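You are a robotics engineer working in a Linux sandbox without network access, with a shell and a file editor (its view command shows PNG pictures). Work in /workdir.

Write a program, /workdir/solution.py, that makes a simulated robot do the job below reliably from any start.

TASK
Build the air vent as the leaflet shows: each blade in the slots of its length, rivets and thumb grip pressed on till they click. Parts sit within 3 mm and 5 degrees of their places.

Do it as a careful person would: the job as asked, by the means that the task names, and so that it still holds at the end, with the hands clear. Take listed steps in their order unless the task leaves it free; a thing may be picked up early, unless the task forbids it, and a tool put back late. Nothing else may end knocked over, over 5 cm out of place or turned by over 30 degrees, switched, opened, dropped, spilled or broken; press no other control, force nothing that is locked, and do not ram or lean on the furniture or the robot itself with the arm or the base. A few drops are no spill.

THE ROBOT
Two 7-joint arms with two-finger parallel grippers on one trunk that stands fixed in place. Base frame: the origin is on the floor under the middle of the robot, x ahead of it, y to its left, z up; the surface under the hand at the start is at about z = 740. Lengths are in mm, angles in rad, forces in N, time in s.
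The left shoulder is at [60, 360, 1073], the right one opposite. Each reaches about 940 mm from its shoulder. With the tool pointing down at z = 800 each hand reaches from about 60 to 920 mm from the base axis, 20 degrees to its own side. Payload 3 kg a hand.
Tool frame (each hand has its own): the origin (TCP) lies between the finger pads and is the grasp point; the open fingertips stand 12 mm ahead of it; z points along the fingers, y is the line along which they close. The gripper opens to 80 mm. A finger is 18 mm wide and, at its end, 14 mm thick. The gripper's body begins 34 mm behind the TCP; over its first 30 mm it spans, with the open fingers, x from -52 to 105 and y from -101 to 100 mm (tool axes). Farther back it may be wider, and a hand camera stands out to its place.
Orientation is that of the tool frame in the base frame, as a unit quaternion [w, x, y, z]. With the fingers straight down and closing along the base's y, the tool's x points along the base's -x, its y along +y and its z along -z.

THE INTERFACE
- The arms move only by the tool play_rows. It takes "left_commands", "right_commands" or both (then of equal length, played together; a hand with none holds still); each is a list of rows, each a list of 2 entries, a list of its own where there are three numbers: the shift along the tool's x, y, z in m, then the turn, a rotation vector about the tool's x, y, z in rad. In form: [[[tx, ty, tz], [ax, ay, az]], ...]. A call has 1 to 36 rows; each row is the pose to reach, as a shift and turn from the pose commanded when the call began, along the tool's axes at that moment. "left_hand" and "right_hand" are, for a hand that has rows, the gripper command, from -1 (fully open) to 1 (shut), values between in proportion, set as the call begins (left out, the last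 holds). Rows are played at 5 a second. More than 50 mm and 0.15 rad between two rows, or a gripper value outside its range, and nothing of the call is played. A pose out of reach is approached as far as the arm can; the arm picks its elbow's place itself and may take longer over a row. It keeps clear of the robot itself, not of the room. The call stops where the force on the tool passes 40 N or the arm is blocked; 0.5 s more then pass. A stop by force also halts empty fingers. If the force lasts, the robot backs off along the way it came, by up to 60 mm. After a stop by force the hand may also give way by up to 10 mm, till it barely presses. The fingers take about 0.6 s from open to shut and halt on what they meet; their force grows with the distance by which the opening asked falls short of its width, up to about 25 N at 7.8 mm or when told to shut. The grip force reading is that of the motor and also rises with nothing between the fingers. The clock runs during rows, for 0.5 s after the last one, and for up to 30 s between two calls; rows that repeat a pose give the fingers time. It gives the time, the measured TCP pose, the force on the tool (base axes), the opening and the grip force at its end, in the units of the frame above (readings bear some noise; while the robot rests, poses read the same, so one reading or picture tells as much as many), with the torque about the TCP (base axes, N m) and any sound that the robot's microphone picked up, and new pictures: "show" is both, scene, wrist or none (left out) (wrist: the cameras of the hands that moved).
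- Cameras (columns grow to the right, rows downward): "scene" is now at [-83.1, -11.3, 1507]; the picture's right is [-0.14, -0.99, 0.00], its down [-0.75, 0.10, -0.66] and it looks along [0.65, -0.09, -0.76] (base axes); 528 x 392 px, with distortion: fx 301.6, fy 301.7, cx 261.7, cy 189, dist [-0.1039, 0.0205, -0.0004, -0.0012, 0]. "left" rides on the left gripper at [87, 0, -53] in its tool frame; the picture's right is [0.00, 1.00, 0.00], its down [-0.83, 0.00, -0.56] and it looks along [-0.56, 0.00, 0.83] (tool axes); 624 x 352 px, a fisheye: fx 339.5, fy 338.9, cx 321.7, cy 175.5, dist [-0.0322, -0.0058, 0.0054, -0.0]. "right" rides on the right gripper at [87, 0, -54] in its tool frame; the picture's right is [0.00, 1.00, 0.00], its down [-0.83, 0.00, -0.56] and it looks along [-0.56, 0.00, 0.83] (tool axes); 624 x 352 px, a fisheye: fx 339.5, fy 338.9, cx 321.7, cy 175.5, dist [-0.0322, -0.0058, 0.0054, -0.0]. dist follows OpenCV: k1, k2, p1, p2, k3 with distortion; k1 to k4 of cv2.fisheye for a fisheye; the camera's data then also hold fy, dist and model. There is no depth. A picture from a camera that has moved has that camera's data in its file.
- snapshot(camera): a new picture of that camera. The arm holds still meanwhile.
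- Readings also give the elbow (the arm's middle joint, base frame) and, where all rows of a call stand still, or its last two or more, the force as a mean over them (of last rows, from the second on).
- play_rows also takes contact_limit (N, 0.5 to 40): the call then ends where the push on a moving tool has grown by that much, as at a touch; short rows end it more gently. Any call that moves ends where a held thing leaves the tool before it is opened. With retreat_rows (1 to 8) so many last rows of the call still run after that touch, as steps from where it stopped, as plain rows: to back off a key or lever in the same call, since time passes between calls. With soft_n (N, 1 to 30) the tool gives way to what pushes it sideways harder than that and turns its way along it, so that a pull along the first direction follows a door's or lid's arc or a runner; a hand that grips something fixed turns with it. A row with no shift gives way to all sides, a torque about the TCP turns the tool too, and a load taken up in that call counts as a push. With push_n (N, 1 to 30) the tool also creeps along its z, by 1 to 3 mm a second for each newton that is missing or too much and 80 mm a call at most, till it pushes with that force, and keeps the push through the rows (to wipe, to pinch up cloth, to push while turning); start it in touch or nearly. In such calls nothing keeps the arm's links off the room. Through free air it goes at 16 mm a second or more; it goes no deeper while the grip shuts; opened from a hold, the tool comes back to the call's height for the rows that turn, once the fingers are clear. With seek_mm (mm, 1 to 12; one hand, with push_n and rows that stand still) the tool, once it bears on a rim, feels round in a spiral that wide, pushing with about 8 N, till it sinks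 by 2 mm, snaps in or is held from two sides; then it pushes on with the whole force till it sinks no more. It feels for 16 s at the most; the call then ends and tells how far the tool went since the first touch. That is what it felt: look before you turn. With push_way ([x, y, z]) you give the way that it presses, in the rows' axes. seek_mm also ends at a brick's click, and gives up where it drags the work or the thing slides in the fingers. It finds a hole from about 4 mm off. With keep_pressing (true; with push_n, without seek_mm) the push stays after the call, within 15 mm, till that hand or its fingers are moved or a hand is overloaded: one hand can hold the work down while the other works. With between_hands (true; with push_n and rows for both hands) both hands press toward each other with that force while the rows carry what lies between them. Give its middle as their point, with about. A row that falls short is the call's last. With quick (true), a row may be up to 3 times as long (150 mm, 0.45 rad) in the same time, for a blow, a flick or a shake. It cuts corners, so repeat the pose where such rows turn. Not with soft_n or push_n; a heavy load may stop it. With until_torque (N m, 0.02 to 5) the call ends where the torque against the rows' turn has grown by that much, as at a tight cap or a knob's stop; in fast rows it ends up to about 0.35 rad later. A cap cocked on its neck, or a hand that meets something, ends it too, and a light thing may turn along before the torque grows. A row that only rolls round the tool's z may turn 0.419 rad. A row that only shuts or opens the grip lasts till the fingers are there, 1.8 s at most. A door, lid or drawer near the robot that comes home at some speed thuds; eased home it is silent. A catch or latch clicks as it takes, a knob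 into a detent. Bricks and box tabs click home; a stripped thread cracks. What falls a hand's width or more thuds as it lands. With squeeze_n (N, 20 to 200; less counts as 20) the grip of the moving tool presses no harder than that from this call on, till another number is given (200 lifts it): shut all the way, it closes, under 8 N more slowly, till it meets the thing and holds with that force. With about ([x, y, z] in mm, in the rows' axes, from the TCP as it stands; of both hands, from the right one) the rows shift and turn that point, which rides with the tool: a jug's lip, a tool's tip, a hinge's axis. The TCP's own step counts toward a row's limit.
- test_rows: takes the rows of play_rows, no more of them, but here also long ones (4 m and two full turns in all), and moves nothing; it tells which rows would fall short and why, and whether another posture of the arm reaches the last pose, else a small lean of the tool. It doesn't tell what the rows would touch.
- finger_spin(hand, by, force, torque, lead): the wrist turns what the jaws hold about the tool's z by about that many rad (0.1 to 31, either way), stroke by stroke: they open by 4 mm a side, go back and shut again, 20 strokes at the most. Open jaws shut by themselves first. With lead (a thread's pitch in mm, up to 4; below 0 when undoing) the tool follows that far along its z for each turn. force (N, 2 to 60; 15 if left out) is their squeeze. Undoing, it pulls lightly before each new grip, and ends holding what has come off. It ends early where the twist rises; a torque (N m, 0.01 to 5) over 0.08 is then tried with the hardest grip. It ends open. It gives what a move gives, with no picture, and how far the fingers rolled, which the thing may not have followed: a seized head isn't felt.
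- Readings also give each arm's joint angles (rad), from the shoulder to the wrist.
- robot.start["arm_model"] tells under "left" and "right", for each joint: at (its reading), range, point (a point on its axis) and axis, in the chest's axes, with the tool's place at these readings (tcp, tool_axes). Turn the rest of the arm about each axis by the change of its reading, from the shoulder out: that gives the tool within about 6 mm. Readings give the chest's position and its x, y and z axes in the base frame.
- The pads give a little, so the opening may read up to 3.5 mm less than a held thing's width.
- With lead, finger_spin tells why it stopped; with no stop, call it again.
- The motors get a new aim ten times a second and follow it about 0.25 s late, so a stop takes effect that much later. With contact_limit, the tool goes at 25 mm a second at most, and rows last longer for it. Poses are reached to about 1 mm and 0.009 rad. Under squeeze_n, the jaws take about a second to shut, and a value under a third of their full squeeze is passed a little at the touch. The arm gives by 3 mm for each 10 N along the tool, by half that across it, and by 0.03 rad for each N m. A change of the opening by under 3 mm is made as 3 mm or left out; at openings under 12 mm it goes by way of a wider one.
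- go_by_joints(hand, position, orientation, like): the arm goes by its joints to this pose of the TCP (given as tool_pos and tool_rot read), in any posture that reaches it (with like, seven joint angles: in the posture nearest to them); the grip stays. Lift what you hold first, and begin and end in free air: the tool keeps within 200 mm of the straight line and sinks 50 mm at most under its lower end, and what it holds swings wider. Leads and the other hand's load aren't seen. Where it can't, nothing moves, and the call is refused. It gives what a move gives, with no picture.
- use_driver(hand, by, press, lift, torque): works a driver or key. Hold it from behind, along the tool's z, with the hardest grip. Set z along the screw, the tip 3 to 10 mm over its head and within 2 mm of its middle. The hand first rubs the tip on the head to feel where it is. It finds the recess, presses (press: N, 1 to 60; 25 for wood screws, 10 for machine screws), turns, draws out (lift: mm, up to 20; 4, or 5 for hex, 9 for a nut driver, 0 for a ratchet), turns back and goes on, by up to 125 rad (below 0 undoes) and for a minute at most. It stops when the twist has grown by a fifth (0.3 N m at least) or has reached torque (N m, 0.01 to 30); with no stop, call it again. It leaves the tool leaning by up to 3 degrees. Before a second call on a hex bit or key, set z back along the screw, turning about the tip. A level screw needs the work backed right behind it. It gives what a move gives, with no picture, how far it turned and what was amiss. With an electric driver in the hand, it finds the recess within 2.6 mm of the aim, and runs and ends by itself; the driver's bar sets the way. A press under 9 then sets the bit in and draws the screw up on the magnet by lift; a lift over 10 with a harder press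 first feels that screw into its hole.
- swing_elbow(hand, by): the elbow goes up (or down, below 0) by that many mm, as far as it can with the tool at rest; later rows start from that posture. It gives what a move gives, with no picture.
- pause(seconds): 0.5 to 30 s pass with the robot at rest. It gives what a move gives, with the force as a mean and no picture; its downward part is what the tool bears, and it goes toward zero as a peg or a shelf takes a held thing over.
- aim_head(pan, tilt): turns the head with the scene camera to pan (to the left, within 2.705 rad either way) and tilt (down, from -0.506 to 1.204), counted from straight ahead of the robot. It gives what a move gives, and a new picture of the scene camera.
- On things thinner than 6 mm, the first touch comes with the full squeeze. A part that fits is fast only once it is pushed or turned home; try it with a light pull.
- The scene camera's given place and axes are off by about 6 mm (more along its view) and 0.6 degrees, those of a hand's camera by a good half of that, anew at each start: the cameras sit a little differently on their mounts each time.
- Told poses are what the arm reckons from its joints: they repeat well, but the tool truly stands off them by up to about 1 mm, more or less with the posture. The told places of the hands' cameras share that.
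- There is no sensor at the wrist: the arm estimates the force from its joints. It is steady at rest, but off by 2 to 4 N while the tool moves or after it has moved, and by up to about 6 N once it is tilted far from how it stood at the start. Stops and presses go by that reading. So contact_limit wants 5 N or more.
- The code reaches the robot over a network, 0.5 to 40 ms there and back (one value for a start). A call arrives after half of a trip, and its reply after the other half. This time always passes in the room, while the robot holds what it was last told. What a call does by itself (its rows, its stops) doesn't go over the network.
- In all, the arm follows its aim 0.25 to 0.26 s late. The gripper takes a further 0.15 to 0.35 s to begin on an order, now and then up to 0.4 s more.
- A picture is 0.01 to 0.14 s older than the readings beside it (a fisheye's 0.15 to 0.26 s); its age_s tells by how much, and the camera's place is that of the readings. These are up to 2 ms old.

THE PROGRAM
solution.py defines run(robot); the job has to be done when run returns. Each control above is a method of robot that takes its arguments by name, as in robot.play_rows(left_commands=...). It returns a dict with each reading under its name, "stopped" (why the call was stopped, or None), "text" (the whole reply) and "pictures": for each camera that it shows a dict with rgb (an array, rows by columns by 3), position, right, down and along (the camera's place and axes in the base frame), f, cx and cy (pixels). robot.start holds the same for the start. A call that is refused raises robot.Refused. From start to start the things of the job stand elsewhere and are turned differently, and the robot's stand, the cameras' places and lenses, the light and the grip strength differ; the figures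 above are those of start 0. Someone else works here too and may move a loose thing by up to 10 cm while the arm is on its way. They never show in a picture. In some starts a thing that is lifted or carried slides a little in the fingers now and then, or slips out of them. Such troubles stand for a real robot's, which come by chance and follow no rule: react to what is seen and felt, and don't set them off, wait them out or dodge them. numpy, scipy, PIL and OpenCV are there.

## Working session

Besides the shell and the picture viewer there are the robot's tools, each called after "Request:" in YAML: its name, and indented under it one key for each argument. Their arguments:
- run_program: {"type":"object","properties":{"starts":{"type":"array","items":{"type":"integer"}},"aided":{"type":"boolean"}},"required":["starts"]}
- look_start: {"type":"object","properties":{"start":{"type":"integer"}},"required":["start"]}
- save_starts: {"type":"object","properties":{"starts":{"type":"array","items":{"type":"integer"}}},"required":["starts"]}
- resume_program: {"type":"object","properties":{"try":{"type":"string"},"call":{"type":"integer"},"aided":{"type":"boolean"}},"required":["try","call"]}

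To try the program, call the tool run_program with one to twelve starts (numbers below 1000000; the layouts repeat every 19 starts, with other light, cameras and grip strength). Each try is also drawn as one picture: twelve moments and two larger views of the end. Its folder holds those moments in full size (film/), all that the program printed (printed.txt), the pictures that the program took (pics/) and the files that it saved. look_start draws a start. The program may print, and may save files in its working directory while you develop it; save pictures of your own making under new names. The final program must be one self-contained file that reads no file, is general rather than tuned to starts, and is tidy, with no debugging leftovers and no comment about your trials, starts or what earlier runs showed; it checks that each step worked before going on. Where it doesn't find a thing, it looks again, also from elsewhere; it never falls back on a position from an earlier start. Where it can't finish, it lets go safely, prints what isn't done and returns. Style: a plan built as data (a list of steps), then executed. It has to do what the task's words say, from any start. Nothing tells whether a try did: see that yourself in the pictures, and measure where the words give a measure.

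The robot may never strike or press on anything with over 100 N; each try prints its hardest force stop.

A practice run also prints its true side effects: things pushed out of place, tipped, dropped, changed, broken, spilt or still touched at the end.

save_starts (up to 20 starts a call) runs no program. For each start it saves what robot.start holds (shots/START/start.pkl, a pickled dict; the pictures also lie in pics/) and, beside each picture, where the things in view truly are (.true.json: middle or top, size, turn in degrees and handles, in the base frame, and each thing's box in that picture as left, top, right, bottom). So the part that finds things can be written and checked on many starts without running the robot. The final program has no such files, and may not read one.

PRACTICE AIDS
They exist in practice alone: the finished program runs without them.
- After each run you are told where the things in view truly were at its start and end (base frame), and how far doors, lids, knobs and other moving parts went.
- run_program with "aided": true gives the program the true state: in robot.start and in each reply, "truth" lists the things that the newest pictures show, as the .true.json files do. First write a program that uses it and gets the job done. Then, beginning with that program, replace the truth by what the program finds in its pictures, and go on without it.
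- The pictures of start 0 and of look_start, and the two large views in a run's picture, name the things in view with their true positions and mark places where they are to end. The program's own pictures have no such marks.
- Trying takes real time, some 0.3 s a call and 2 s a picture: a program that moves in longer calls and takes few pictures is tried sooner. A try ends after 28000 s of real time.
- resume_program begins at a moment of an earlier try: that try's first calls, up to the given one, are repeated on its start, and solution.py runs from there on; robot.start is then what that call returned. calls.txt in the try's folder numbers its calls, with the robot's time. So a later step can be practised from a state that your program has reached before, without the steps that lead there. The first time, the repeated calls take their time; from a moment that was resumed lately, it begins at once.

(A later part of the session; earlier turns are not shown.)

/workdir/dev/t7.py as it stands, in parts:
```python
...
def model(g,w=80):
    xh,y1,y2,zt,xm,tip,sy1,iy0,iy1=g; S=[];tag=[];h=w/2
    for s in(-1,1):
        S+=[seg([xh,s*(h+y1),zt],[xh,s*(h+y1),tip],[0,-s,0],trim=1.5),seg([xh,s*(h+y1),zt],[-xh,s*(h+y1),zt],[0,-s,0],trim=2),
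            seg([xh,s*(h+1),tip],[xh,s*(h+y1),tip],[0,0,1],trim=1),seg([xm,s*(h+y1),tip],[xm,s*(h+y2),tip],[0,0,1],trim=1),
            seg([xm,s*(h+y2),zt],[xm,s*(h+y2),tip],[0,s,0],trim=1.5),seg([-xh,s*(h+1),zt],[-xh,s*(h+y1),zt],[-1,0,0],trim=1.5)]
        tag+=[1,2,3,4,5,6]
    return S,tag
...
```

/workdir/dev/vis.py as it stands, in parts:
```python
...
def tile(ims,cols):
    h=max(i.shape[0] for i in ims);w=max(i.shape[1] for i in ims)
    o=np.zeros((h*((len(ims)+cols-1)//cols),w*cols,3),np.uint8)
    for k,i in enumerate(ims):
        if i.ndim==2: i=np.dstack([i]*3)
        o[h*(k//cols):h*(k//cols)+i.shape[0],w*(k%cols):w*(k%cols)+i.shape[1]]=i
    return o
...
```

```bash
mkdir -p /workdir/dev/src; cd /workdir/dev/src
cat > 10_geometry.py <<'E'
"""Builds the air vent: seven blades, two keeper rails, four push rivets and the thumb grip.

Lengths are in mm, angles in rad; a pose is a 4 x 4 matrix in the base frame.
"""
import itertools
from dataclasses import dataclass, field

import cv2
import numpy as np
from scipy import ndimage
from scipy.optimize import linear_sum_assignment
from scipy.spatial import ConvexHull
from scipy.spatial.transform import Rotation

X, Y, Z = np.eye(3)
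TABLE = 740.0


class Trouble(Exception):
    """A step did not work out; it may be tried again."""


# ---------------------------------------------------------------- poses

def pose(place=(0, 0, 0), axes=None):
    out = np.eye(4)
    out[:3, 3] = place
    if axes is not None:
        out[:3, :3] = axes
    return out


def shift(x=0.0, y=0.0, z=0.0):
    return pose((x, y, z))


def turn(axis, angle=1.0):
    return pose(axes=Rotation.from_rotvec(np.asarray(axis, float) * angle).as_matrix())


def flat(x, y, z, yaw):
    return shift(x, y, z) @ turn(Z, yaw)


def inverse(t):
    return pose(-t[:3, :3].T @ t[:3, 3], t[:3, :3].T)


def carry(t, points):
    return np.asarray(points, float) @ t[:3, :3].T + t[:3, 3]


def nudge(step):
    """The pose for a shift and a rotation vector."""
    return pose(step[:3], Rotation.from_rotvec(step[3:6]).as_matrix())


def step_between(a, b):
    """Shift and rotation vector from a to b, in a's axes."""
    d = inverse(a) @ b
    return np.r_[d[:3, 3], Rotation.from_matrix(d[:3, :3]).as_rotvec()]


def apart(a, b):
    """Distance and angle between two poses."""
    step = step_between(a, b)
    return np.linalg.norm(step[:3]), np.linalg.norm(step[3:])


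def between(a, b, stride, swing):
    """Poses along the straight way from a to b, b included."""
    step = step_between(a, b)
    count = int(max(1, np.ceil(np.linalg.norm(step[:3]) / stride), np.ceil(np.linalg.norm(step[3:]) / swing)))
    return [a @ nudge(step * (k + 1) / count) for k in range(count)]


def lifted(t, height):
    return shift(z=height) @ t


def heading(vector):
    return float(np.arctan2(vector[1], vector[0]))


def unit(vector):
    return vector / (np.linalg.norm(vector, axis=-1, keepdims=True) + 1e-12)


def squared_up(axes):
    u, _, vt = np.linalg.svd(axes)
    return u @ vt


# ---------------------------------------------------------------- clearance

class Blocks:
    """Rounded boxes: poses (..., n, 4, 4), half sizes (n, 3) and radii (n)."""

    def __init__(self, poses, halves, radii):
        self.poses, self.halves, self.radii = poses, halves, radii

    @staticmethod
    def of(*boxes):
        """Each box is (low corner, high corner) or (low corner, high corner, radius)."""
        low, high = (np.array([box[k] for box in boxes], float) for k in (0, 1))
        radii = np.array([box[2] if len(box) > 2 else 0.0 for box in boxes])
        return Blocks(np.array([pose(p) for p in (low + high) / 2]), np.abs(high - low) / 2, radii)

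    @staticmethod
    def join(groups):
        lead = np.broadcast_shapes(*(g.poses.shape[:-3] for g in groups))
        poses = [np.broadcast_to(g.poses, lead + g.poses.shape[-3:]) for g in groups]
        return Blocks(np.concatenate(poses, axis=-3), np.vstack([g.halves for g in groups]),
                      np.concatenate([g.radii for g in groups]))

    def at(self, t):
        return Blocks(np.asarray(t)[..., None, :, :] @ self.poses, self.halves, self.radii)

    def grown(self, margin):
        return Blocks(self.poses, self.halves, self.radii + margin)

    def gap(self, other, limit=30.0):
        """The least distance to the other blocks (below 0: they overlap), told up to limit."""
        lead = np.broadcast_shapes(self.poses.shape[:-3], other.poses.shape[:-3])
        a, b = (np.broadcast_to(g.poses, lead + g.poses.shape[-3:]).reshape(-1, len(g.radii), 4, 4)
                for g in (self, other))
        offset = b[:, None, :, :3, 3] - a[:, :, None, :3, 3]
        inside = np.abs(np.einsum('nijk,njkl->nijl', offset, b[..., :3, :3])) - other.halves
        rough = (np.linalg.norm(np.maximum(inside, 0), axis=-1) - other.radii
                 - (np.linalg.norm(self.halves, axis=1) + self.radii)[:, None])
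        n, i, j = np.nonzero(rough < limit)
        axes_a, axes_b, offset = a[n, i, :3, :3].swapaxes(1, 2), b[n, j, :3, :3].swapaxes(1, 2), offset[n, i, j]
        crossed = np.cross(axes_a[:, :, None], axes_b[:, None, :]).reshape(-1, 9, 3)
        ways = unit(np.concatenate([axes_a, axes_b, crossed, offset[:, None]], axis=1))
        spread = (np.abs(ways @ axes_a.swapaxes(1, 2)) @ self.halves[i, :, None]
                  + np.abs(ways @ axes_b.swapaxes(1, 2)) @ other.halves[j, :, None])
        gaps = (np.abs(ways @ offset[..., None]) - spread)[..., 0]
        gaps[np.linalg.norm(ways, axis=-1) < 0.5] = -np.inf
        least = np.full(len(a), float(limit))
        np.minimum.at(least, n, gaps.max(axis=1) - self.radii[i] - other.radii[j])
        return least.reshape(lead)

    def hide(self, eye, points, slack=0.3):
        """Which points lie behind these blocks as seen from the place eye."""
        axes, middles = self.poses[:, :3, :3], self.poses[:, :3, 3]
        start = np.einsum('mk,mkl->ml', eye - middles, axes)
        way = np.einsum('nk,mkl->nml', points - eye, axes) + 1e-12
        halves = self.halves + self.radii[:, None]
        first, second = (-halves - start) / way, (halves - start) / way
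        enter, leave = np.minimum(first, second).max(axis=2), np.maximum(first, second).min(axis=2)
        reach = 1 - slack / np.linalg.norm(points - eye, axis=1)
        return ((enter < leave) & (leave > 0) & (enter < reach[:, None])).any(axis=1)


E
cat > 20_arm.py <<'E'
# ---------------------------------------------------------------- the arms

FINGERTIP = 12.0
POINTING_DOWN = turn(Y, np.pi)
CAMERA_MOUNT = pose((86.6, 0, -53.4), squared_up(np.array([[0, -.8264, -.563], [1, 0, 0], [0, -.563, .8264]])))
HAND_BODY = Blocks.join([
    Blocks.of(((-16, -95, -60), (16, 95, -40), 6), ((-20, -92, -92), (20, 92, -60), 11),
              ((-53, -20, -86), (-25, 20, -46)), ((0, 0, -175), (0, 0, -140), 48),
              ((20, -8, -102), (80, 8, -70))),
    Blocks.of(((-15, -15, -28), (15, 15, 1))).at(CAMERA_MOUNT)])
EASY_POSTURE = np.array([0.0, 0.0, 0.25, 2.0, 0.0, 0.9, -0.8])
POSTURE_WEIGHTS = np.array([0.15, 0.15, 1.0, 0.1, 0.25, 0.1, 0.05])


def finger_blocks(opening):
    half = opening / 2
    return Blocks.of(*[box for s in (-1, 1) for box in (
        ((-9, s * half, -5), (9, s * (half + 14), FINGERTIP)),
        ((-10, s * (half + 8), -13), (10, s * (half + 20), -5)),
        ((-10.5, s * (half + 8), -36), (10.5, s * (half + 27), -13)))])


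def hand_blocks(opening):
    return Blocks.join([finger_blocks(opening), HAND_BODY])


def tool_pose(place, yaw, pitch=0.0):
    """The fingers point down; at yaw 0 the camera looks ahead, and more pitch raises its view."""
    return pose(place) @ turn(Z, yaw) @ turn(Y, -pitch) @ POINTING_DOWN


def viewing_pose(target, distance, yaw, pitch=0.0):
    """The tool pose that has target in the middle of the hand camera's picture."""
    tool = tool_pose((0, 0, 0), yaw, pitch)
    return pose(np.asarray(target, float) - carry(tool @ CAMERA_MOUNT, distance * Z)) @ tool


class Arm:
    """Kinematics of one arm; every method takes many postures or poses at once."""

    def __init__(self, model, chest):
        self.rest = np.array(model['at'])
        self.low, self.high = np.array(model['range']).T
        self.points = carry(chest, model['point'])
        self.axes = unit(np.array(model['axis']) @ chest[:3, :3].T)
        self.tool = chest @ pose(model['tcp'], squared_up(np.array(model['tool_axes']).T))
        self.shoulder = self.points[0]

    def chain(self, q):
        """Tool poses, and the joints' points and axes, for the postures q (n, 7)."""
        t = np.tile(np.eye(4), (len(q), 1, 1))
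        points, axes = np.empty((2, len(q), 7, 3))
        for k, (point, axis) in enumerate(zip(self.points, self.axes)):
            points[:, k] = t[:, :3, :3] @ point + t[:, :3, 3]
            axes[:, k] = t[:, :3, :3] @ axis
            angle = (q[:, k] - self.rest[k])[:, None, None]
            skew = np.cross(np.eye(3), axis)
            joint = np.tile(np.eye(4), (len(q), 1, 1))
            joint[:, :3, :3] += np.sin(angle) * skew + (1 - np.cos(angle)) * (skew @ skew)
            joint[:, :3, 3] = point - joint[:, :3, :3] @ point
            t = t @ joint
        return t @ self.tool, points, axes

    def follow(self, goals, q, ease=0.0, rounds=8):
        """Postures that reach the goals from q, and which of them do; ease draws them to an easy posture."""
        q = np.array(q, float)
        for k in range(rounds + 1):
            tools, points, axes = self.chain(q)
            error = np.hstack([(goals[:, :3, 3] - tools[:, :3, 3]) / 400, Rotation.from_matrix(
                goals[:, :3, :3] @ tools[:, :3, :3].swapaxes(1, 2)).as_rotvec()])
            if k == rounds:
                break
            jacobian = np.concatenate([np.cross(axes, tools[:, None, :3, 3] - points) / 400, axes], axis=2)
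            solver = jacobian @ np.linalg.inv(jacobian.swapaxes(1, 2) @ jacobian + 2e-4 * np.eye(6))
            wish = (EASY_POSTURE - q) * POSTURE_WEIGHTS
            wish += 3 * (np.maximum(self.low + 0.5 - q, 0) - np.maximum(q - self.high + 0.5, 0))
            wish *= ease if k < rounds - 4 else 0.0
            move = wish + (solver @ (error - np.einsum('nk,nkl->nl', wish, jacobian))[..., None])[..., 0]
            move *= np.minimum(1, 0.4 / (np.abs(move).max(axis=1, keepdims=True) + 1e-9))
            q = np.clip(q + move, self.low, self.high)
        return q, np.linalg.norm(error, axis=1) < 0.003

    def solve(self, goals):
        """Easy postures for the goals, with their room to spare (rad; below 0: out of reach)."""
        goals = np.asarray(goals)
        q = np.tile(EASY_POSTURE, (len(goals), 1))
        q[:, 0] = self.rest[0] + self.axes[0, 2] * (
            np.arctan2(*(goals[:, 1::-1, 3] - self.shoulder[1::-1]).T) - heading(self.tool[:3, 3] - self.shoulder))
        q[:, 2] = 0
        tools, _, axes = self.chain(q)
        twist = Rotation.from_matrix(goals[:, :3, :3] @ tools[:, :3, :3].swapaxes(1, 2)).as_quat()
        roll = 2 * np.arctan2((twist[:, :3] * axes[:, 6]).sum(axis=1), twist[:, 3])
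        q[:, 6] = np.clip(q[:, 6] + (roll + np.pi) % (2 * np.pi) - np.pi, self.low[6], self.high[6])
        q, reached = self.follow(goals, q, ease=0.5, rounds=26)
        return q, np.where(reached, self.room(q), -1.0)

    def room(self, q):
        """How far the postures are from a joint's end or a stretched elbow."""
        return np.minimum(np.minimum(q - self.low, self.high - q).min(axis=1), q[:, 3] - 0.55)

    def links(self, q):
        """Blocks round the upper arm, forearm and wrist."""
        _, points, axes = self.chain(q)
        ends = [(points[:, 1], points[:, 3], 75), (points[:, 3], points[:, 5], 70),
                (points[:, 5] - 55 * axes[:, 5], points[:, 5] + 55 * axes[:, 5], 52)]
        back = unit(points[:, 6] - self.chain(q)[0][:, :3, 3])
        ends.append((points[:, 6] + 70 * back, points[:, 6] + 145 * back, 50))
        poses = np.tile(np.eye(4), (len(q), len(ends), 1, 1))
        for k, (a, b, _) in enumerate(ends):
            along = unit(b - a)
            across = unit(np.cross(along, [0.31, 0.57, 0.76]))
            poses[:, k, :3] = np.stack([along, across, np.cross(along, across), (a + b) / 2], axis=-1)
        halves = np.array([[np.linalg.norm(b[0] - a[0]) / 2, 0, 0] for a, b, _ in ends])
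        return Blocks(poses, halves, np.array([radius for _, _, radius in ends], float))


E
cat > /workdir/dev/e1.py <<'E'
def run(robot):
    np.set_printoptions(suppress=True,precision=3,linewidth=200)
    r=robot.start; chest=pose(r['chest position'],np.array(r['chest axes']).T)
    arms={h:Arm(r['arm_model'][h],chest) for h in('left','right')}
    def meas(r,h):
        q=r[h+'_tool_rot']; return pose(r[h+'_tool_pos'],Rotation.from_quat(q[1:]+q[:1]).as_matrix())
    def go(h,T):
        q,room=arms[h].solve([T]); x,y,z,w=Rotation.from_matrix(T[:3,:3]).as_quat()
        try: r=robot.go_by_joints(hand=h,position=T[:3,3].tolist(),orientation=[w,x,y,z],like=q[0].tolist())
        except robot.Refused as e: print('refused',e,room); return
        print(h,r['time_s'],'room',room.round(2),q[0].round(2),'dq',(np.array(r[h+'_joint angles'])-q[0]).round(2),step_between(T,meas(r,h))*[1,1,1,1e3,1e3,1e3],r['text'].split('head pan, tilt')[1].split('\n')[1:])
        return r
    go('left',tool_pose([420,400,1000],0))
    for p,yaw,pi in (([500,-300,900],0,0.7),([500,-300,900],3,-0.7),([350,-200,880],1.57,0),([550,0,880],1.57,-1.),([850,-420,880],-1.2,0),([500,-300,880],3.5,0),([860,-100,880],3,-0.3),([500,-300,880],0,0)):
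        r=go('right',tool_pose(p,yaw,pi)) or r
    r=go('right',tool_pose([330,-150,800],0))
    r=robot.play_rows(right_commands=[[[0,0,0.035],[0,0,0]]],right_hand=1)
    r=robot.play_rows(right_commands=[[[0,0,0.002*k],[0,0,0]] for k in range(1,12)],contact_limit=6); print(r['right_tool_pos'],r['right_ft_force'],r['text'].split('head pan, tilt')[1])
    r=robot.pause(seconds=1); print(r['right_tool_pos'],r['right_ft_force'])
    r=robot.play_rows(right_commands=[[[0,0,0],[0,0,0]]]*8,push_n=10); print(r['right_tool_pos'],r['right_ft_force'],r['text'].split('head pan, tilt')[1])
    r=robot.play_rows(right_commands=[[[0,0,0],[0,0,0]]]*8,push_n=25); print(r['right_tool_pos'],r['right_ft_force'],r['text'].split('head pan, tilt')[1])
    r=robot.play_rows(right_commands=[[[0,0,-0.02],[0,0,0]]]); print(r['right_tool_pos'],r['right_ft_force'])
    r=robot.play_rows(right_commands=[[[0,0,-0.04*k],[0,0,0]] for k in range(1,4)]); 
    r=robot.play_rows(right_commands=[[[-0.045*k,0,0],[0,0,0]] for k in range(1,2)]+[[[-0.045,-0.045*k,0],[0,0,0]] for k in range(1,22)]); print(r['right_tool_pos'],r['text'].split('head pan, tilt')[1])
E
cat > /workdir/dev/build.sh <<'E'
#!/bin/bash
# usage: build.sh [experiment file]
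cd /workdir
if [ -n "$1" ]; then cat $(ls dev/src/*.py | grep -v 90_) "$1" > solution.py; else cat dev/src/*.py > solution.py; fi
cat $(ls dev/src/*.py) > dev/lib.py
python3 -m py_compile solution.py && wc -l solution.py
E
chmod +x /workdir/dev/build.sh; /workdir/dev/build.sh dev/e1.py
```

```text
294 solution.py
```

Request:
run_program:
  starts: [0]

```text
start 0: the program ran to its end; ended at 52 s after 18 calls; force stops 2, the hardest at 214 N; side effects: none; picture: runs/008_start0/film.png
truly, at the start (base frame, mm): vent frame middle [598.0, -62.0, 750.0], turned -80.0 degrees; black vent blade middle [530.0, 190.0, 758.0], turned -112.0 degrees; black vent blade middle [458.0, 219.0, 758.0], turned -112.0 degrees; black vent blade middle [579.0, 170.0, 758.0], turned -112.0 degrees; silver vent blade middle [506.0, 199.0, 760.0], turned -112.0 degrees; black vent blade middle [434.0, 229.0, 758.0], turned -112.0 degrees; black vent blade middle [555.0, 180.0, 758.0], turned -112.0 degrees; black vent blade middle [482.0, 209.0, 758.0], turned -112.0 degrees; keeper rail middle [324.0, -350.0, 744.0], turned 171.0 degrees; keeper rail middle [578.0, -278.0, 744.0], turned 126.0 degrees; push rivet middle [781.0, -373.0, 746.0], turned 31.0 degrees; push rivet middle [506.0, -379.0, 746.0], turned 79.0 degrees; push rivet middle [722.0, -284.0, 746.0], turned -70.0 degrees; push rivet middle [427.0, -264.0, 746.0], turned -108.0 degrees; red thumb grip middle [407.0, -90.0, 746.0], turned 100.0 degrees; blade rack middle [506.0, 199.0, 748.0], turned -112.0 degrees
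truly, at the end (base frame, mm): vent frame middle [598.0, -62.0, 750.0], turned -80.0 degrees; black vent blade middle [530.0, 190.0, 758.0], turned -112.0 degrees; black vent blade middle [458.0, 219.0, 758.0], turned -112.0 degrees; black vent blade middle [579.0, 170.0, 758.0], turned -112.0 degrees; silver vent blade middle [506.0, 199.0, 760.0], turned -112.0 degrees; black vent blade middle [434.0, 229.0, 758.0], turned -112.0 degrees; black vent blade middle [555.0, 180.0, 758.0], turned -112.0 degrees; black vent blade middle [482.0, 209.0, 758.0], turned -112.0 degrees; keeper rail middle [324.0, -350.0, 744.0], turned 171.0 degrees; keeper rail middle [578.0, -278.0, 744.0], turned 126.0 degrees; push rivet middle [781.0, -373.0, 746.0], turned 31.0 degrees; push rivet middle [506.0, -379.0, 746.0], turned 79.0 degrees; push rivet middle [722.0, -284.0, 746.0], turned -70.0 degrees; push rivet middle [427.0, -264.0, 746.0], turned -108.0 degrees; red thumb grip middle [407.0, -90.0, 746.0], turned 100.0 degrees; felt pad middle [595.0, -1105.0, 759.0], turned -90.0 degrees
.31 -0.49  0.2   2.75  0.12  0.88 -0.21] dq [ 0. -0. -0.  0. -0. -0.  0.] [ 0.2  0.1  0.  -2.  -2.  -2. ] []
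right 4.7 room [-1.] [ 0.06  0.14  0.21  2.89  0.35 -0.58 -0.1 ] dq [ 1.05  0.07 -1.14  0.02 -0.35 -0.    0.36] [-0.181 -0.2   -0.37  -0.686  2.116 -1.878] []
right 9.8 room [0.] [-1.57 -0.6   1.68  2.86 -0.56 -0.57 -2.07] dq [-0.   -0.01 -0.   -0.   -0.02 -0.    0.01] [ 0.151 -0.028  0.128  2.016 -1.85  -4.464] []
right 13.6 room [0.1] [ 0.27 -0.25  0.27  2.94  0.15  0.44 -1.17] dq [ 0.01 -0.   -0.02  0.   -0.   -0.    0.  ] [-0.2   -0.2   -0.3    1.412 -4.241  0.617] []
right 17.0 room [0.71] [ 0.73  0.92  0.16  1.26 -0.71  1.83 -0.55] dq [ 0.02 -0.   -0.04  0.01  0.02 -0.02 -0.01] [-0.505  0.1    0.324  3.83   0.047 -0.315] []
right 19.6 room [0.32] [-0.15  1.08  0.16  0.87 -0.15  1.2   1.17] dq [ 0.18 -0.03  0.01  0.08 -0.12  0.13 -0.35] [ 130.761    6.418   17.2    204.938  -17.112 -581.176] ['stops so far: 1, the hardest at 214 N', 'stopped (right hand): the force on the tool passed its limit at 214 N (the readings are from after the stop); the commanded pose is now the measured one']
right 25.9 room [0.31] [-0.16  0.06  0.29  2.59 -0.03  0.5  -3.34] dq [-0.07  0.    0.07  0.   -0.01  0.    0.01] [-0.515  0.234  0.3   -1.612 -2.325  0.489] ['stops so far: 1, the hardest at 214 N']
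right 29.4 room [0.35] [ 0.24  1.11  0.18  0.9  -0.37  0.9  -2.5 ] dq [ 0.01 -0.01 -0.03  0.01  0.03 -0.02 -0.  ] [ 0.724 -0.933 -1.765  3.625  7.629  0.705] ['stops so far: 1, the hardest at 214 N']
right 33.7 room [0.45] [-0.1   0.06  0.23  2.59 -0.03  0.5   0.15] dq [ 0.04 -0.   -0.04  0.    0.01 -0.   -0.01] [-0.4 -0.2 -0.4 -4.   0.   0. ] ['stops so far: 1, the hardest at 214 N']
right 35.4 room [0.16] [ 0.35  0.13  0.25  2.88 -0.23  0.14  0.82] dq [-0.04  0.    0.03 -0.   -0.05  0.    0.05] [ 0.6  0.1  0.1  4.  -2.   4. ] ['stops so far: 1, the hardest at 214 N']
[329.5, -149.4, 752.4] [-1.8, 0.0, 3.0] : [-0.14, 0.857]
stops so far: 2, the hardest at 214 N
stopped in row 9 (right hand): the force on the tool passed its limit at 41 N (the readings are from after the stop); the commanded pose is now the measured one
[329.7, -149.5, 752.4] [-1.0, -0.3, 0.6]
[329.6, -149.4, 752.4] [-3.2, -1.2, 9.8] : [-0.14, 0.857]
stops so far: 2, the hardest at 214 N
[329.6, -149.4, 752.4] [-5.8, -3.6, 25.2] : [-0.14, 0.857]
stops so far: 2, the hardest at 214 N
[330.1, -149.5, 765.0] [0.9, 0.6, -0.2]
[377.6, -1094.1, 883.0] : [-0.14, 0.857]
stops so far: 2, the hardest at 214 N
```

```bash
cd /workdir; head -c 2600 $(ls -d runs/*/ | tail -1)printed.txt
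```

```text
left 2.0 room [0.29] [-0.31 -0.49  0.2   2.75  0.12  0.88 -0.21] dq [ 0. -0. -0.  0. -0. -0.  0.] [ 0.2  0.1  0.  -2.  -2.  -2. ] []
right 4.7 room [-1.] [ 0.06  0.14  0.21  2.89  0.35 -0.58 -0.1 ] dq [ 1.05  0.07 -1.14  0.02 -0.35 -0.    0.36] [-0.181 -0.2   -0.37  -0.686  2.116 -1.878] []
right 9.8 room [0.] [-1.57 -0.6   1.68  2.86 -0.56 -0.57 -2.07] dq [-0.   -0.01 -0.   -0.   -0.02 -0.    0.01] [ 0.151 -0.028  0.128  2.016 -1.85  -4.464] []
right 13.6 room [0.1] [ 0.27 -0.25  0.27  2.94  0.15  0.44 -1.17] dq [ 0.01 -0.   -0.02  0.   -0.   -0.    0.  ] [-0.2   -0.2   -0.3    1.412 -4.241  0.617] []
right 17.0 room [0.71] [ 0.73  0.92  0.16  1.26 -0.71  1.83 -0.55] dq [ 0.02 -0.   -0.04  0.01  0.02 -0.02 -0.01] [-0.505  0.1    0.324  3.83   0.047 -0.315] []
right 19.6 room [0.32] [-0.15  1.08  0.16  0.87 -0.15  1.2   1.17] dq [ 0.18 -0.03  0.01  0.08 -0.12  0.13 -0.35] [ 130.761    6.418   17.2    204.938  -17.112 -581.176] ['stops so far: 1, the hardest at 214 N', 'stopped (right hand): the force on the tool passed its limit at 214 N (the readings are from after the stop); the commanded pose is now the measured one']
right 25.9 room [0.31] [-0.16  0.06  0.29  2.59 -0.03  0.5  -3.34] dq [-0.07  0.    0.07  0.   -0.01  0.    0.01] [-0.515  0.234  0.3   -1.612 -2.325  0.489] ['stops so far: 1, the hardest at 214 N']
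right 29.4 room [0.35] [ 0.24  1.11  0.18  0.9  -0.37  0.9  -2.5 ] dq [ 0.01 -0.01 -0.03  0.01  0.03 -0.02 -0.  ] [ 0.724 -0.933 -1.765  3.625  7.629  0.705] ['stops so far: 1, the hardest at 214 N']
right 33.7 room [0.45] [-0.1   0.06  0.23  2.59 -0.03  0.5   0.15] dq [ 0.04 -0.   -0.04  0.    0.01 -0.   -0.01] [-0.4 -0.2 -0.4 -4.   0.   0. ] ['stops so far: 1, the hardest at 214 N']
right 35.4 room [0.16] [ 0.35  0.13  0.25  2.88 -0.23  0.14  0.82] dq [-0.04  0.    0.03 -0.   -0.05  0.    0.05] [ 0.6  0.1  0.1  4.  -2.   4. ] ['stops so far: 1, the hardest at 214 N']
[329.5, -149.4, 752.4] [-1.8, 0.0, 3.0] : [-0.14, 0.857]
stops so far: 2, the hardest at 214 N
stopped in row 9 (right hand): the force on the tool passed its limit at 41 N (the readings are from after the stop); the commanded pose is now the measured one
[329.7, -149.5, 752.4] [-1.0, -0.3, 0.6]
[329.6, -149.4, 752.4] [-3.2, -1.2, 9.8] : [-0.14, 0.857]
stops so far: 2, the hardest at 214 N
[329.6, -149.4, 752.4] [-5.8, -3.6, 25.2] : [-0.14, 0.857]
stops so far: 2, the hardest at 214 N
[330.1, -149.5, 765.0] [0.9, 0.6, -0.2]
[377.6, -1094.1, 883.0] : [-0.14, 0.857]
stops so far: 2, the hardest at 214 N
```

```bash
cd /workdir && ls -la . dev dev/src runs && cat dev/build.sh && cat dev/src/10_geometry.py dev/src/20_arm.py
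```

```text
.:
total 52
drwxr-xr-x  8 agent agent  4096 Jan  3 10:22 .
drwxr-xr-x 22 root  root   4096 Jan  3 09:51 ..
drwxr-xr-x  2 agent agent  4096 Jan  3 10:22 __pycache__
drwxr-xr-x  3 agent agent  4096 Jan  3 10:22 dev
-rw-r--r--  1 agent agent   807 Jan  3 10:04 dump.py
drwxr-xr-x  2 agent agent  4096 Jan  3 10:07 pics
drwxr-xr-x 12 agent agent  4096 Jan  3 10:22 runs
drwxr-xr-x 21 agent agent  4096 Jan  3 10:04 shots
-rw-r--r--  1 agent agent 13927 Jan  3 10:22 solution.py
drwxr-xr-x  3 agent agent  4096 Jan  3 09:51 start0

dev:
total 92
drwxr-xr-x 3 agent agent  4096 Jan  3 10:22 .
drwxr-xr-x 8 agent agent  4096 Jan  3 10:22 ..
-rw-r--r-- 1 agent agent  2132 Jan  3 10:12 base.py
-rwxr-xr-x 1 agent agent   269 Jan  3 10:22 build.sh
-rw-r--r-- 1 agent agent   532 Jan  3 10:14 cal0.pkl
-rw-r--r-- 1 agent agent  2249 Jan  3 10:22 e1.py
-rw-r--r-- 1 agent agent 11678 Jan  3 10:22 lib.py
-rw-r--r-- 1 agent agent   597 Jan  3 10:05 sheet.py
drwxr-xr-x 2 agent agent  4096 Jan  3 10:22 src
-rw-r--r-- 1 agent agent   445 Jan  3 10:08 t1.py
-rw-r--r-- 1 agent agent   405 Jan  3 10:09 t2.py
-rw-r--r-- 1 agent agent   446 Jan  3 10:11 t3.py
-rw-r--r-- 1 agent agent  3611 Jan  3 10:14 t4.py
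-rw-r--r-- 1 agent agent   485 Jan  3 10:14 t5.py
-rw-r--r-- 1 agent agent  1125 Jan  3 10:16 t6.py
-rw-r--r-- 1 agent agent  3803 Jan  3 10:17 t7.py
-rw-r--r-- 1 agent agent   555 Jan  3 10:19 t8.py
-rw-r--r-- 1 agent agent  5435 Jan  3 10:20 t9.py
-rw-r--r-- 1 agent agent  4698 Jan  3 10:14 vis.py

dev/src:
total 24
drwxr-xr-x 2 agent agent 4096 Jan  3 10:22 .
drwxr-xr-x 3 agent agent 4096 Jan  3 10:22 ..
-rw-r--r-- 1 agent agent 5668 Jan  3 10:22 10_geometry.py
-rw-r--r-- 1 agent agent 6010 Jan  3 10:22 20_arm.py

runs:
total 48
drwxr-xr-x 12 agent agent 4096 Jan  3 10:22 .
drwxr-xr-x  8 agent agent 4096 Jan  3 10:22 ..
drwxr-xr-x  3 agent agent 4096 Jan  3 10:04 002_start1
drwxr-xr-x  4 agent agent 4096 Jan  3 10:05 003_start0
drwxr-xr-x  4 agent agent 4096 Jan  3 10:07 004_start0
drwxr-xr-x  4 agent agent 4096 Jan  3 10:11 005_start0
drwxr-xr-x  4 agent agent 4096 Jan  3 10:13 006_start0
drwxr-xr-x  4 agent agent 4096 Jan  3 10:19 007_start0
drwxr-xr-x  4 agent agent 4096 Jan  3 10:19 007_start1
drwxr-xr-x  4 agent agent 4096 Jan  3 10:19 007_start11
drwxr-xr-x  4 agent agent 4096 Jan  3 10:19 007_start3
drwxr-xr-x  4 agent agent 4096 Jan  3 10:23 008_start0
#!/bin/bash
# usage: build.sh [experiment file]
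cd /workdir
if [ -n "$1" ]; then cat $(ls dev/src/*.py | grep -v 90_) "$1" > solution.py; else cat dev/src/*.py > solution.py; fi
cat $(ls dev/src/*.py) > dev/lib.py
python3 -m py_compile solution.py && wc -l solution.py
"""Builds the air vent: seven blades, two keeper rails, four push rivets and the thumb grip.

Lengths are in mm, angles in rad; a pose is a 4 x 4 matrix in the base frame.
"""
import itertools
from dataclasses import dataclass, field

import cv2
import numpy as np
from scipy import ndimage
from scipy.optimize import linear_sum_assignment
from scipy.spatial import ConvexHull
from scipy.spatial.transform import Rotation

X, Y, Z = np.eye(3)
TABLE = 740.0


class Trouble(Exception):
    """A step did not work out; it may be tried again."""


# ---------------------------------------------------------------- poses

def pose(place=(0, 0, 0), axes=None):
    out = np.eye(4)
    out[:3, 3] = place
    if axes is not None:
        out[:3, :3] = axes
    return out


def shift(x=0.0, y=0.0, z=0.0):
    return pose((x, y, z))


def turn(axis, angle=1.0):
    return pose(axes=Rotation.from_rotvec(np.asarray(axis, float) * angle).as_matrix())


def flat(x, y, z, yaw):
    return shift(x, y, z) @ turn(Z, yaw)


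def inverse(t):
    return pose(-t[:3, :3].T @ t[:3, 3], t[:3, :3].T)


def carry(t, points):
    return np.asarray(points, float) @ t[:3, :3].T + t[:3, 3]


def nudge(step):
    """The pose for a shift and a rotation vector."""
    return pose(step[:3], Rotation.from_rotvec(step[3:6]).as_matrix())


def step_between(a, b):
    """Shift and rotation vector from a to b, in a's axes."""
    d = inverse(a) @ b
    return np.r_[d[:3, 3], Rotation.from_matrix(d[:3, :3]).as_rotvec()]


def apart(a, b):
    """Distance and angle between two poses."""
    step = step_between(a, b)
    return np.linalg.norm(step[:3]), np.linalg.norm(step[3:])


def between(a, b, stride, swing):
    """Poses along the straight way from a to b, b included."""
    step = step_between(a, b)
    count = int(max(1, np.ceil(np.linalg.norm(step[:3]) / stride), np.ceil(np.linalg.norm(step[3:]) / swing)))
    return [a @ nudge(step * (k + 1) / count) for k in range(count)]


def lifted(t, height):
    return shift(z=height) @ t


def heading(vector):
    return float(np.arctan2(vector[1], vector[0]))


def unit(vector):
    return vector / (np.linalg.norm(vector, axis=-1, keepdims=True) + 1e-12)


def squared_up(axes):
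    u, _, vt = np.linalg.svd(axes)
    return u @ vt


# ---------------------------------------------------------------- clearance

class Blocks:
    """Rounded boxes: poses (..., n, 4, 4), half sizes (n, 3) and radii (n)."""

    def __init__(self, poses, halves, radii):
        self.poses, self.halves, self.radii = poses, halves, radii

    @staticmethod
    def of(*boxes):
        """Each box is (low corner, high corner) or (low corner, high corner, radius)."""
        low, high = (np.array([box[k] for box in boxes], float) for k in (0, 1))
        radii = np.array([box[2] if len(box) > 2 else 0.0 for box in boxes])
        return Blocks(np.array([pose(p) for p in (low + high) / 2]), np.abs(high - low) / 2, radii)

    @staticmethod
    def join(groups):
        lead = np.broadcast_shapes(*(g.poses.shape[:-3] for g in groups))
        poses = [np.broadcast_to(g.poses, lead + g.poses.shape[-3:]) for g in groups]
        return Blocks(np.concatenate(poses, axis=-3), np.vstack([g.halves for g in groups]),
                      np.concatenate([g.radii for g in groups]))

    def at(self, t):
        return Blocks(np.asarray(t)[..., None, :, :] @ self.poses, self.halves, self.radii)

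    def grown(self, margin):
        return Blocks(self.poses, self.halves, self.radii + margin)

    def gap(self, other, limit=30.0):
        """The least distance to the other blocks (below 0: they overlap), told up to limit."""
        lead = np.broadcast_shapes(self.poses.shape[:-3], other.poses.shape[:-3])
        a, b = (np.broadcast_to(g.poses, lead + g.poses.shape[-3:]).reshape(-1, len(g.radii), 4, 4)
                for g in (self, other))
        offset = b[:, None, :, :3, 3] - a[:, :, None, :3, 3]
        inside = np.abs(np.einsum('nijk,njkl->nijl', offset, b[..., :3, :3])) - other.halves
        rough = (np.linalg.norm(np.maximum(inside, 0), axis=-1) - other.radii
                 - (np.linalg.norm(self.halves, axis=1) + self.radii)[:, None])
        n, i, j = np.nonzero(rough < limit)
        axes_a, axes_b, offset = a[n, i, :3, :3].swapaxes(1, 2), b[n, j, :3, :3].swapaxes(1, 2), offset[n, i, j]
        crossed = np.cross(axes_a[:, :, None], axes_b[:, None, :]).reshape(-1, 9, 3)
        ways = unit(np.concatenate([axes_a, axes_b, crossed, offset[:, None]], axis=1))
        spread = (np.abs(ways @ axes_a.swapaxes(1, 2)) @ self.halves[i, :, None]
                  + np.abs(ways @ axes_b.swapaxes(1, 2)) @ other.halves[j, :, None])
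        gaps = (np.abs(ways @ offset[..., None]) - spread)[..., 0]
        gaps[np.linalg.norm(ways, axis=-1) < 0.5] = -np.inf
        least = np.full(len(a), float(limit))
        np.minimum.at(least, n, gaps.max(axis=1) - self.radii[i] - other.radii[j])
        return least.reshape(lead)

    def hide(self, eye, points, slack=0.3):
        """Which points lie behind these blocks as seen from the place eye."""
        axes, middles = self.poses[:, :3, :3], self.poses[:, :3, 3]
        start = np.einsum('mk,mkl->ml', eye - middles, axes)
        way = np.einsum('nk,mkl->nml', points - eye, axes) + 1e-12
        halves = self.halves + self.radii[:, None]
        first, second = (-halves - start) / way, (halves - start) / way
        enter, leave = np.minimum(first, second).max(axis=2), np.maximum(first, second).min(axis=2)
        reach = 1 - slack / np.linalg.norm(points - eye, axis=1)
        return ((enter < leave) & (leave > 0) & (enter < reach[:, None])).any(axis=1)


# ---------------------------------------------------------------- the arms

FINGERTIP = 12.0
POINTING_DOWN = turn(Y, np.pi)
CAMERA_MOUNT = pose((86.6, 0, -53.4), squared_up(np.array([[0, -.8264, -.563], [1, 0, 0], [0, -.563, .8264]])))
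HAND_BODY = Blocks.join([
    Blocks.of(((-16, -95, -60), (16, 95, -40), 6), ((-20, -92, -92), (20, 92, -60), 11),
              ((-53, -20, -86), (-25, 20, -46)), ((0, 0, -175), (0, 0, -140), 48),
              ((20, -8, -102), (80, 8, -70))),
    Blocks.of(((-15, -15, -28), (15, 15, 1))).at(CAMERA_MOUNT)])
EASY_POSTURE = np.array([0.0, 0.0, 0.25, 2.0, 0.0, 0.9, -0.8])
POSTURE_WEIGHTS = np.array([0.15, 0.15, 1.0, 0.1, 0.25, 0.1, 0.05])


def finger_blocks(opening):
    half = opening / 2
    return Blocks.of(*[box for s in (-1, 1) for box in (
        ((-9, s * half, -5), (9, s * (half + 14), FINGERTIP)),
        ((-10, s * (half + 8), -13), (10, s * (half + 20), -5)),
        ((-10.5, s * (half + 8), -36), (10.5, s * (half + 27), -13)))])


def hand_blocks(opening):
    return Blocks.join([finger_blocks(opening), HAND_BODY])


def tool_pose(place, yaw, pitch=0.0):
    """The fingers point down; at yaw 0 the camera looks ahead, and more pitch raises its view."""
    return pose(place) @ turn(Z, yaw) @ turn(Y, -pitch) @ POINTING_DOWN


def viewing_pose(target, distance, yaw, pitch=0.0):
    """The tool pose that has target in the middle of the hand camera's picture."""
    tool = tool_pose((0, 0, 0), yaw, pitch)
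    return pose(np.asarray(target, float) - carry(tool @ CAMERA_MOUNT, distance * Z)) @ tool


class Arm:
    """Kinematics of one arm; every method takes many postures or poses at once."""

    def __init__(self, model, chest):
        self.rest = np.array(model['at'])
        self.low, self.high = np.array(model['range']).T
        self.points = carry(chest, model['point'])
        self.axes = unit(np.array(model['axis']) @ chest[:3, :3].T)
        self.tool = chest @ pose(model['tcp'], squared_up(np.array(model['tool_axes']).T))
        self.shoulder = self.points[0]

    def chain(self, q):
        """Tool poses, and the joints' points and axes, for the postures q (n, 7)."""
        t = np.tile(np.eye(4), (len(q), 1, 1))
        points, axes = np.empty((2, len(q), 7, 3))
        for k, (point, axis) in enumerate(zip(self.points, self.axes)):
            points[:, k] = t[:, :3, :3] @ point + t[:, :3, 3]
            axes[:, k] = t[:, :3, :3] @ axis
            angle = (q[:, k] - self.rest[k])[:, None, None]
            skew = np.cross(np.eye(3), axis)
            joint = np.tile(np.eye(4), (len(q), 1, 1))
            joint[:, :3, :3] += np.sin(angle) * skew + (1 - np.cos(angle)) * (skew @ skew)
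            joint[:, :3, 3] = point - joint[:, :3, :3] @ point
            t = t @ joint
        return t @ self.tool, points, axes

    def follow(self, goals, q, ease=0.0, rounds=8):
        """Postures that reach the goals from q, and which of them do; ease draws them to an easy posture."""
        q = np.array(q, float)
        for k in range(rounds + 1):
            tools, points, axes = self.chain(q)
            error = np.hstack([(goals[:, :3, 3] - tools[:, :3, 3]) / 400, Rotation.from_matrix(
                goals[:, :3, :3] @ tools[:, :3, :3].swapaxes(1, 2)).as_rotvec()])
            if k == rounds:
                break
            jacobian = np.concatenate([np.cross(axes, tools[:, None, :3, 3] - points) / 400, axes], axis=2)
            solver = jacobian @ np.linalg.inv(jacobian.swapaxes(1, 2) @ jacobian + 2e-4 * np.eye(6))
            wish = (EASY_POSTURE - q) * POSTURE_WEIGHTS
            wish += 3 * (np.maximum(self.low + 0.5 - q, 0) - np.maximum(q - self.high + 0.5, 0))
            wish *= ease if k < rounds - 4 else 0.0
            move = wish + (solver @ (error - np.einsum('nk,nkl->nl', wish, jacobian))[..., None])[..., 0]
            move *= np.minimum(1, 0.4 / (np.abs(move).max(axis=1, keepdims=True) + 1e-9))
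            q = np.clip(q + move, self.low, self.high)
        return q, np.linalg.norm(error, axis=1) < 0.003

    def solve(self, goals):
        """Easy postures for the goals, with their room to spare (rad; below 0: out of reach)."""
        goals = np.asarray(goals)
        q = np.tile(EASY_POSTURE, (len(goals), 1))
        q[:, 0] = self.rest[0] + self.axes[0, 2] * (
            np.arctan2(*(goals[:, 1::-1, 3] - self.shoulder[1::-1]).T) - heading(self.tool[:3, 3] - self.shoulder))
        q[:, 2] = 0
        tools, _, axes = self.chain(q)
        twist = Rotation.from_matrix(goals[:, :3, :3] @ tools[:, :3, :3].swapaxes(1, 2)).as_quat()
        roll = 2 * np.arctan2((twist[:, :3] * axes[:, 6]).sum(axis=1), twist[:, 3])
        q[:, 6] = np.clip(q[:, 6] + (roll + np.pi) % (2 * np.pi) - np.pi, self.low[6], self.high[6])
        q, reached = self.follow(goals, q, ease=0.5, rounds=26)
        return q, np.where(reached, self.room(q), -1.0)

    def room(self, q):
        """How far the postures are from a joint's end or a stretched elbow."""
        return np.minimum(np.minimum(q - self.low, self.high - q).min(axis=1), q[:, 3] - 0.55)

    def links(self, q):
        """Blocks round the upper arm, forearm and wrist."""
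        _, points, axes = self.chain(q)
        ends = [(points[:, 1], points[:, 3], 75), (points[:, 3], points[:, 5], 70),
                (points[:, 5] - 55 * axes[:, 5], points[:, 5] + 55 * axes[:, 5], 52)]
        back = unit(points[:, 6] - self.chain(q)[0][:, :3, 3])
        ends.append((points[:, 6] + 70 * back, points[:, 6] + 145 * back, 50))
        poses = np.tile(np.eye(4), (len(q), len(ends), 1, 1))
        for k, (a, b, _) in enumerate(ends):
            along = unit(b - a)
            across = unit(np.cross(along, [0.31, 0.57, 0.76]))
            poses[:, k, :3] = np.stack([along, across, np.cross(along, across), (a + b) / 2], axis=-1)
        halves = np.array([[np.linalg.norm(b[0] - a[0]) / 2, 0, 0] for a, b, _ in ends])
        return Blocks(poses, halves, np.array([radius for _, _, radius in ends], float))
```

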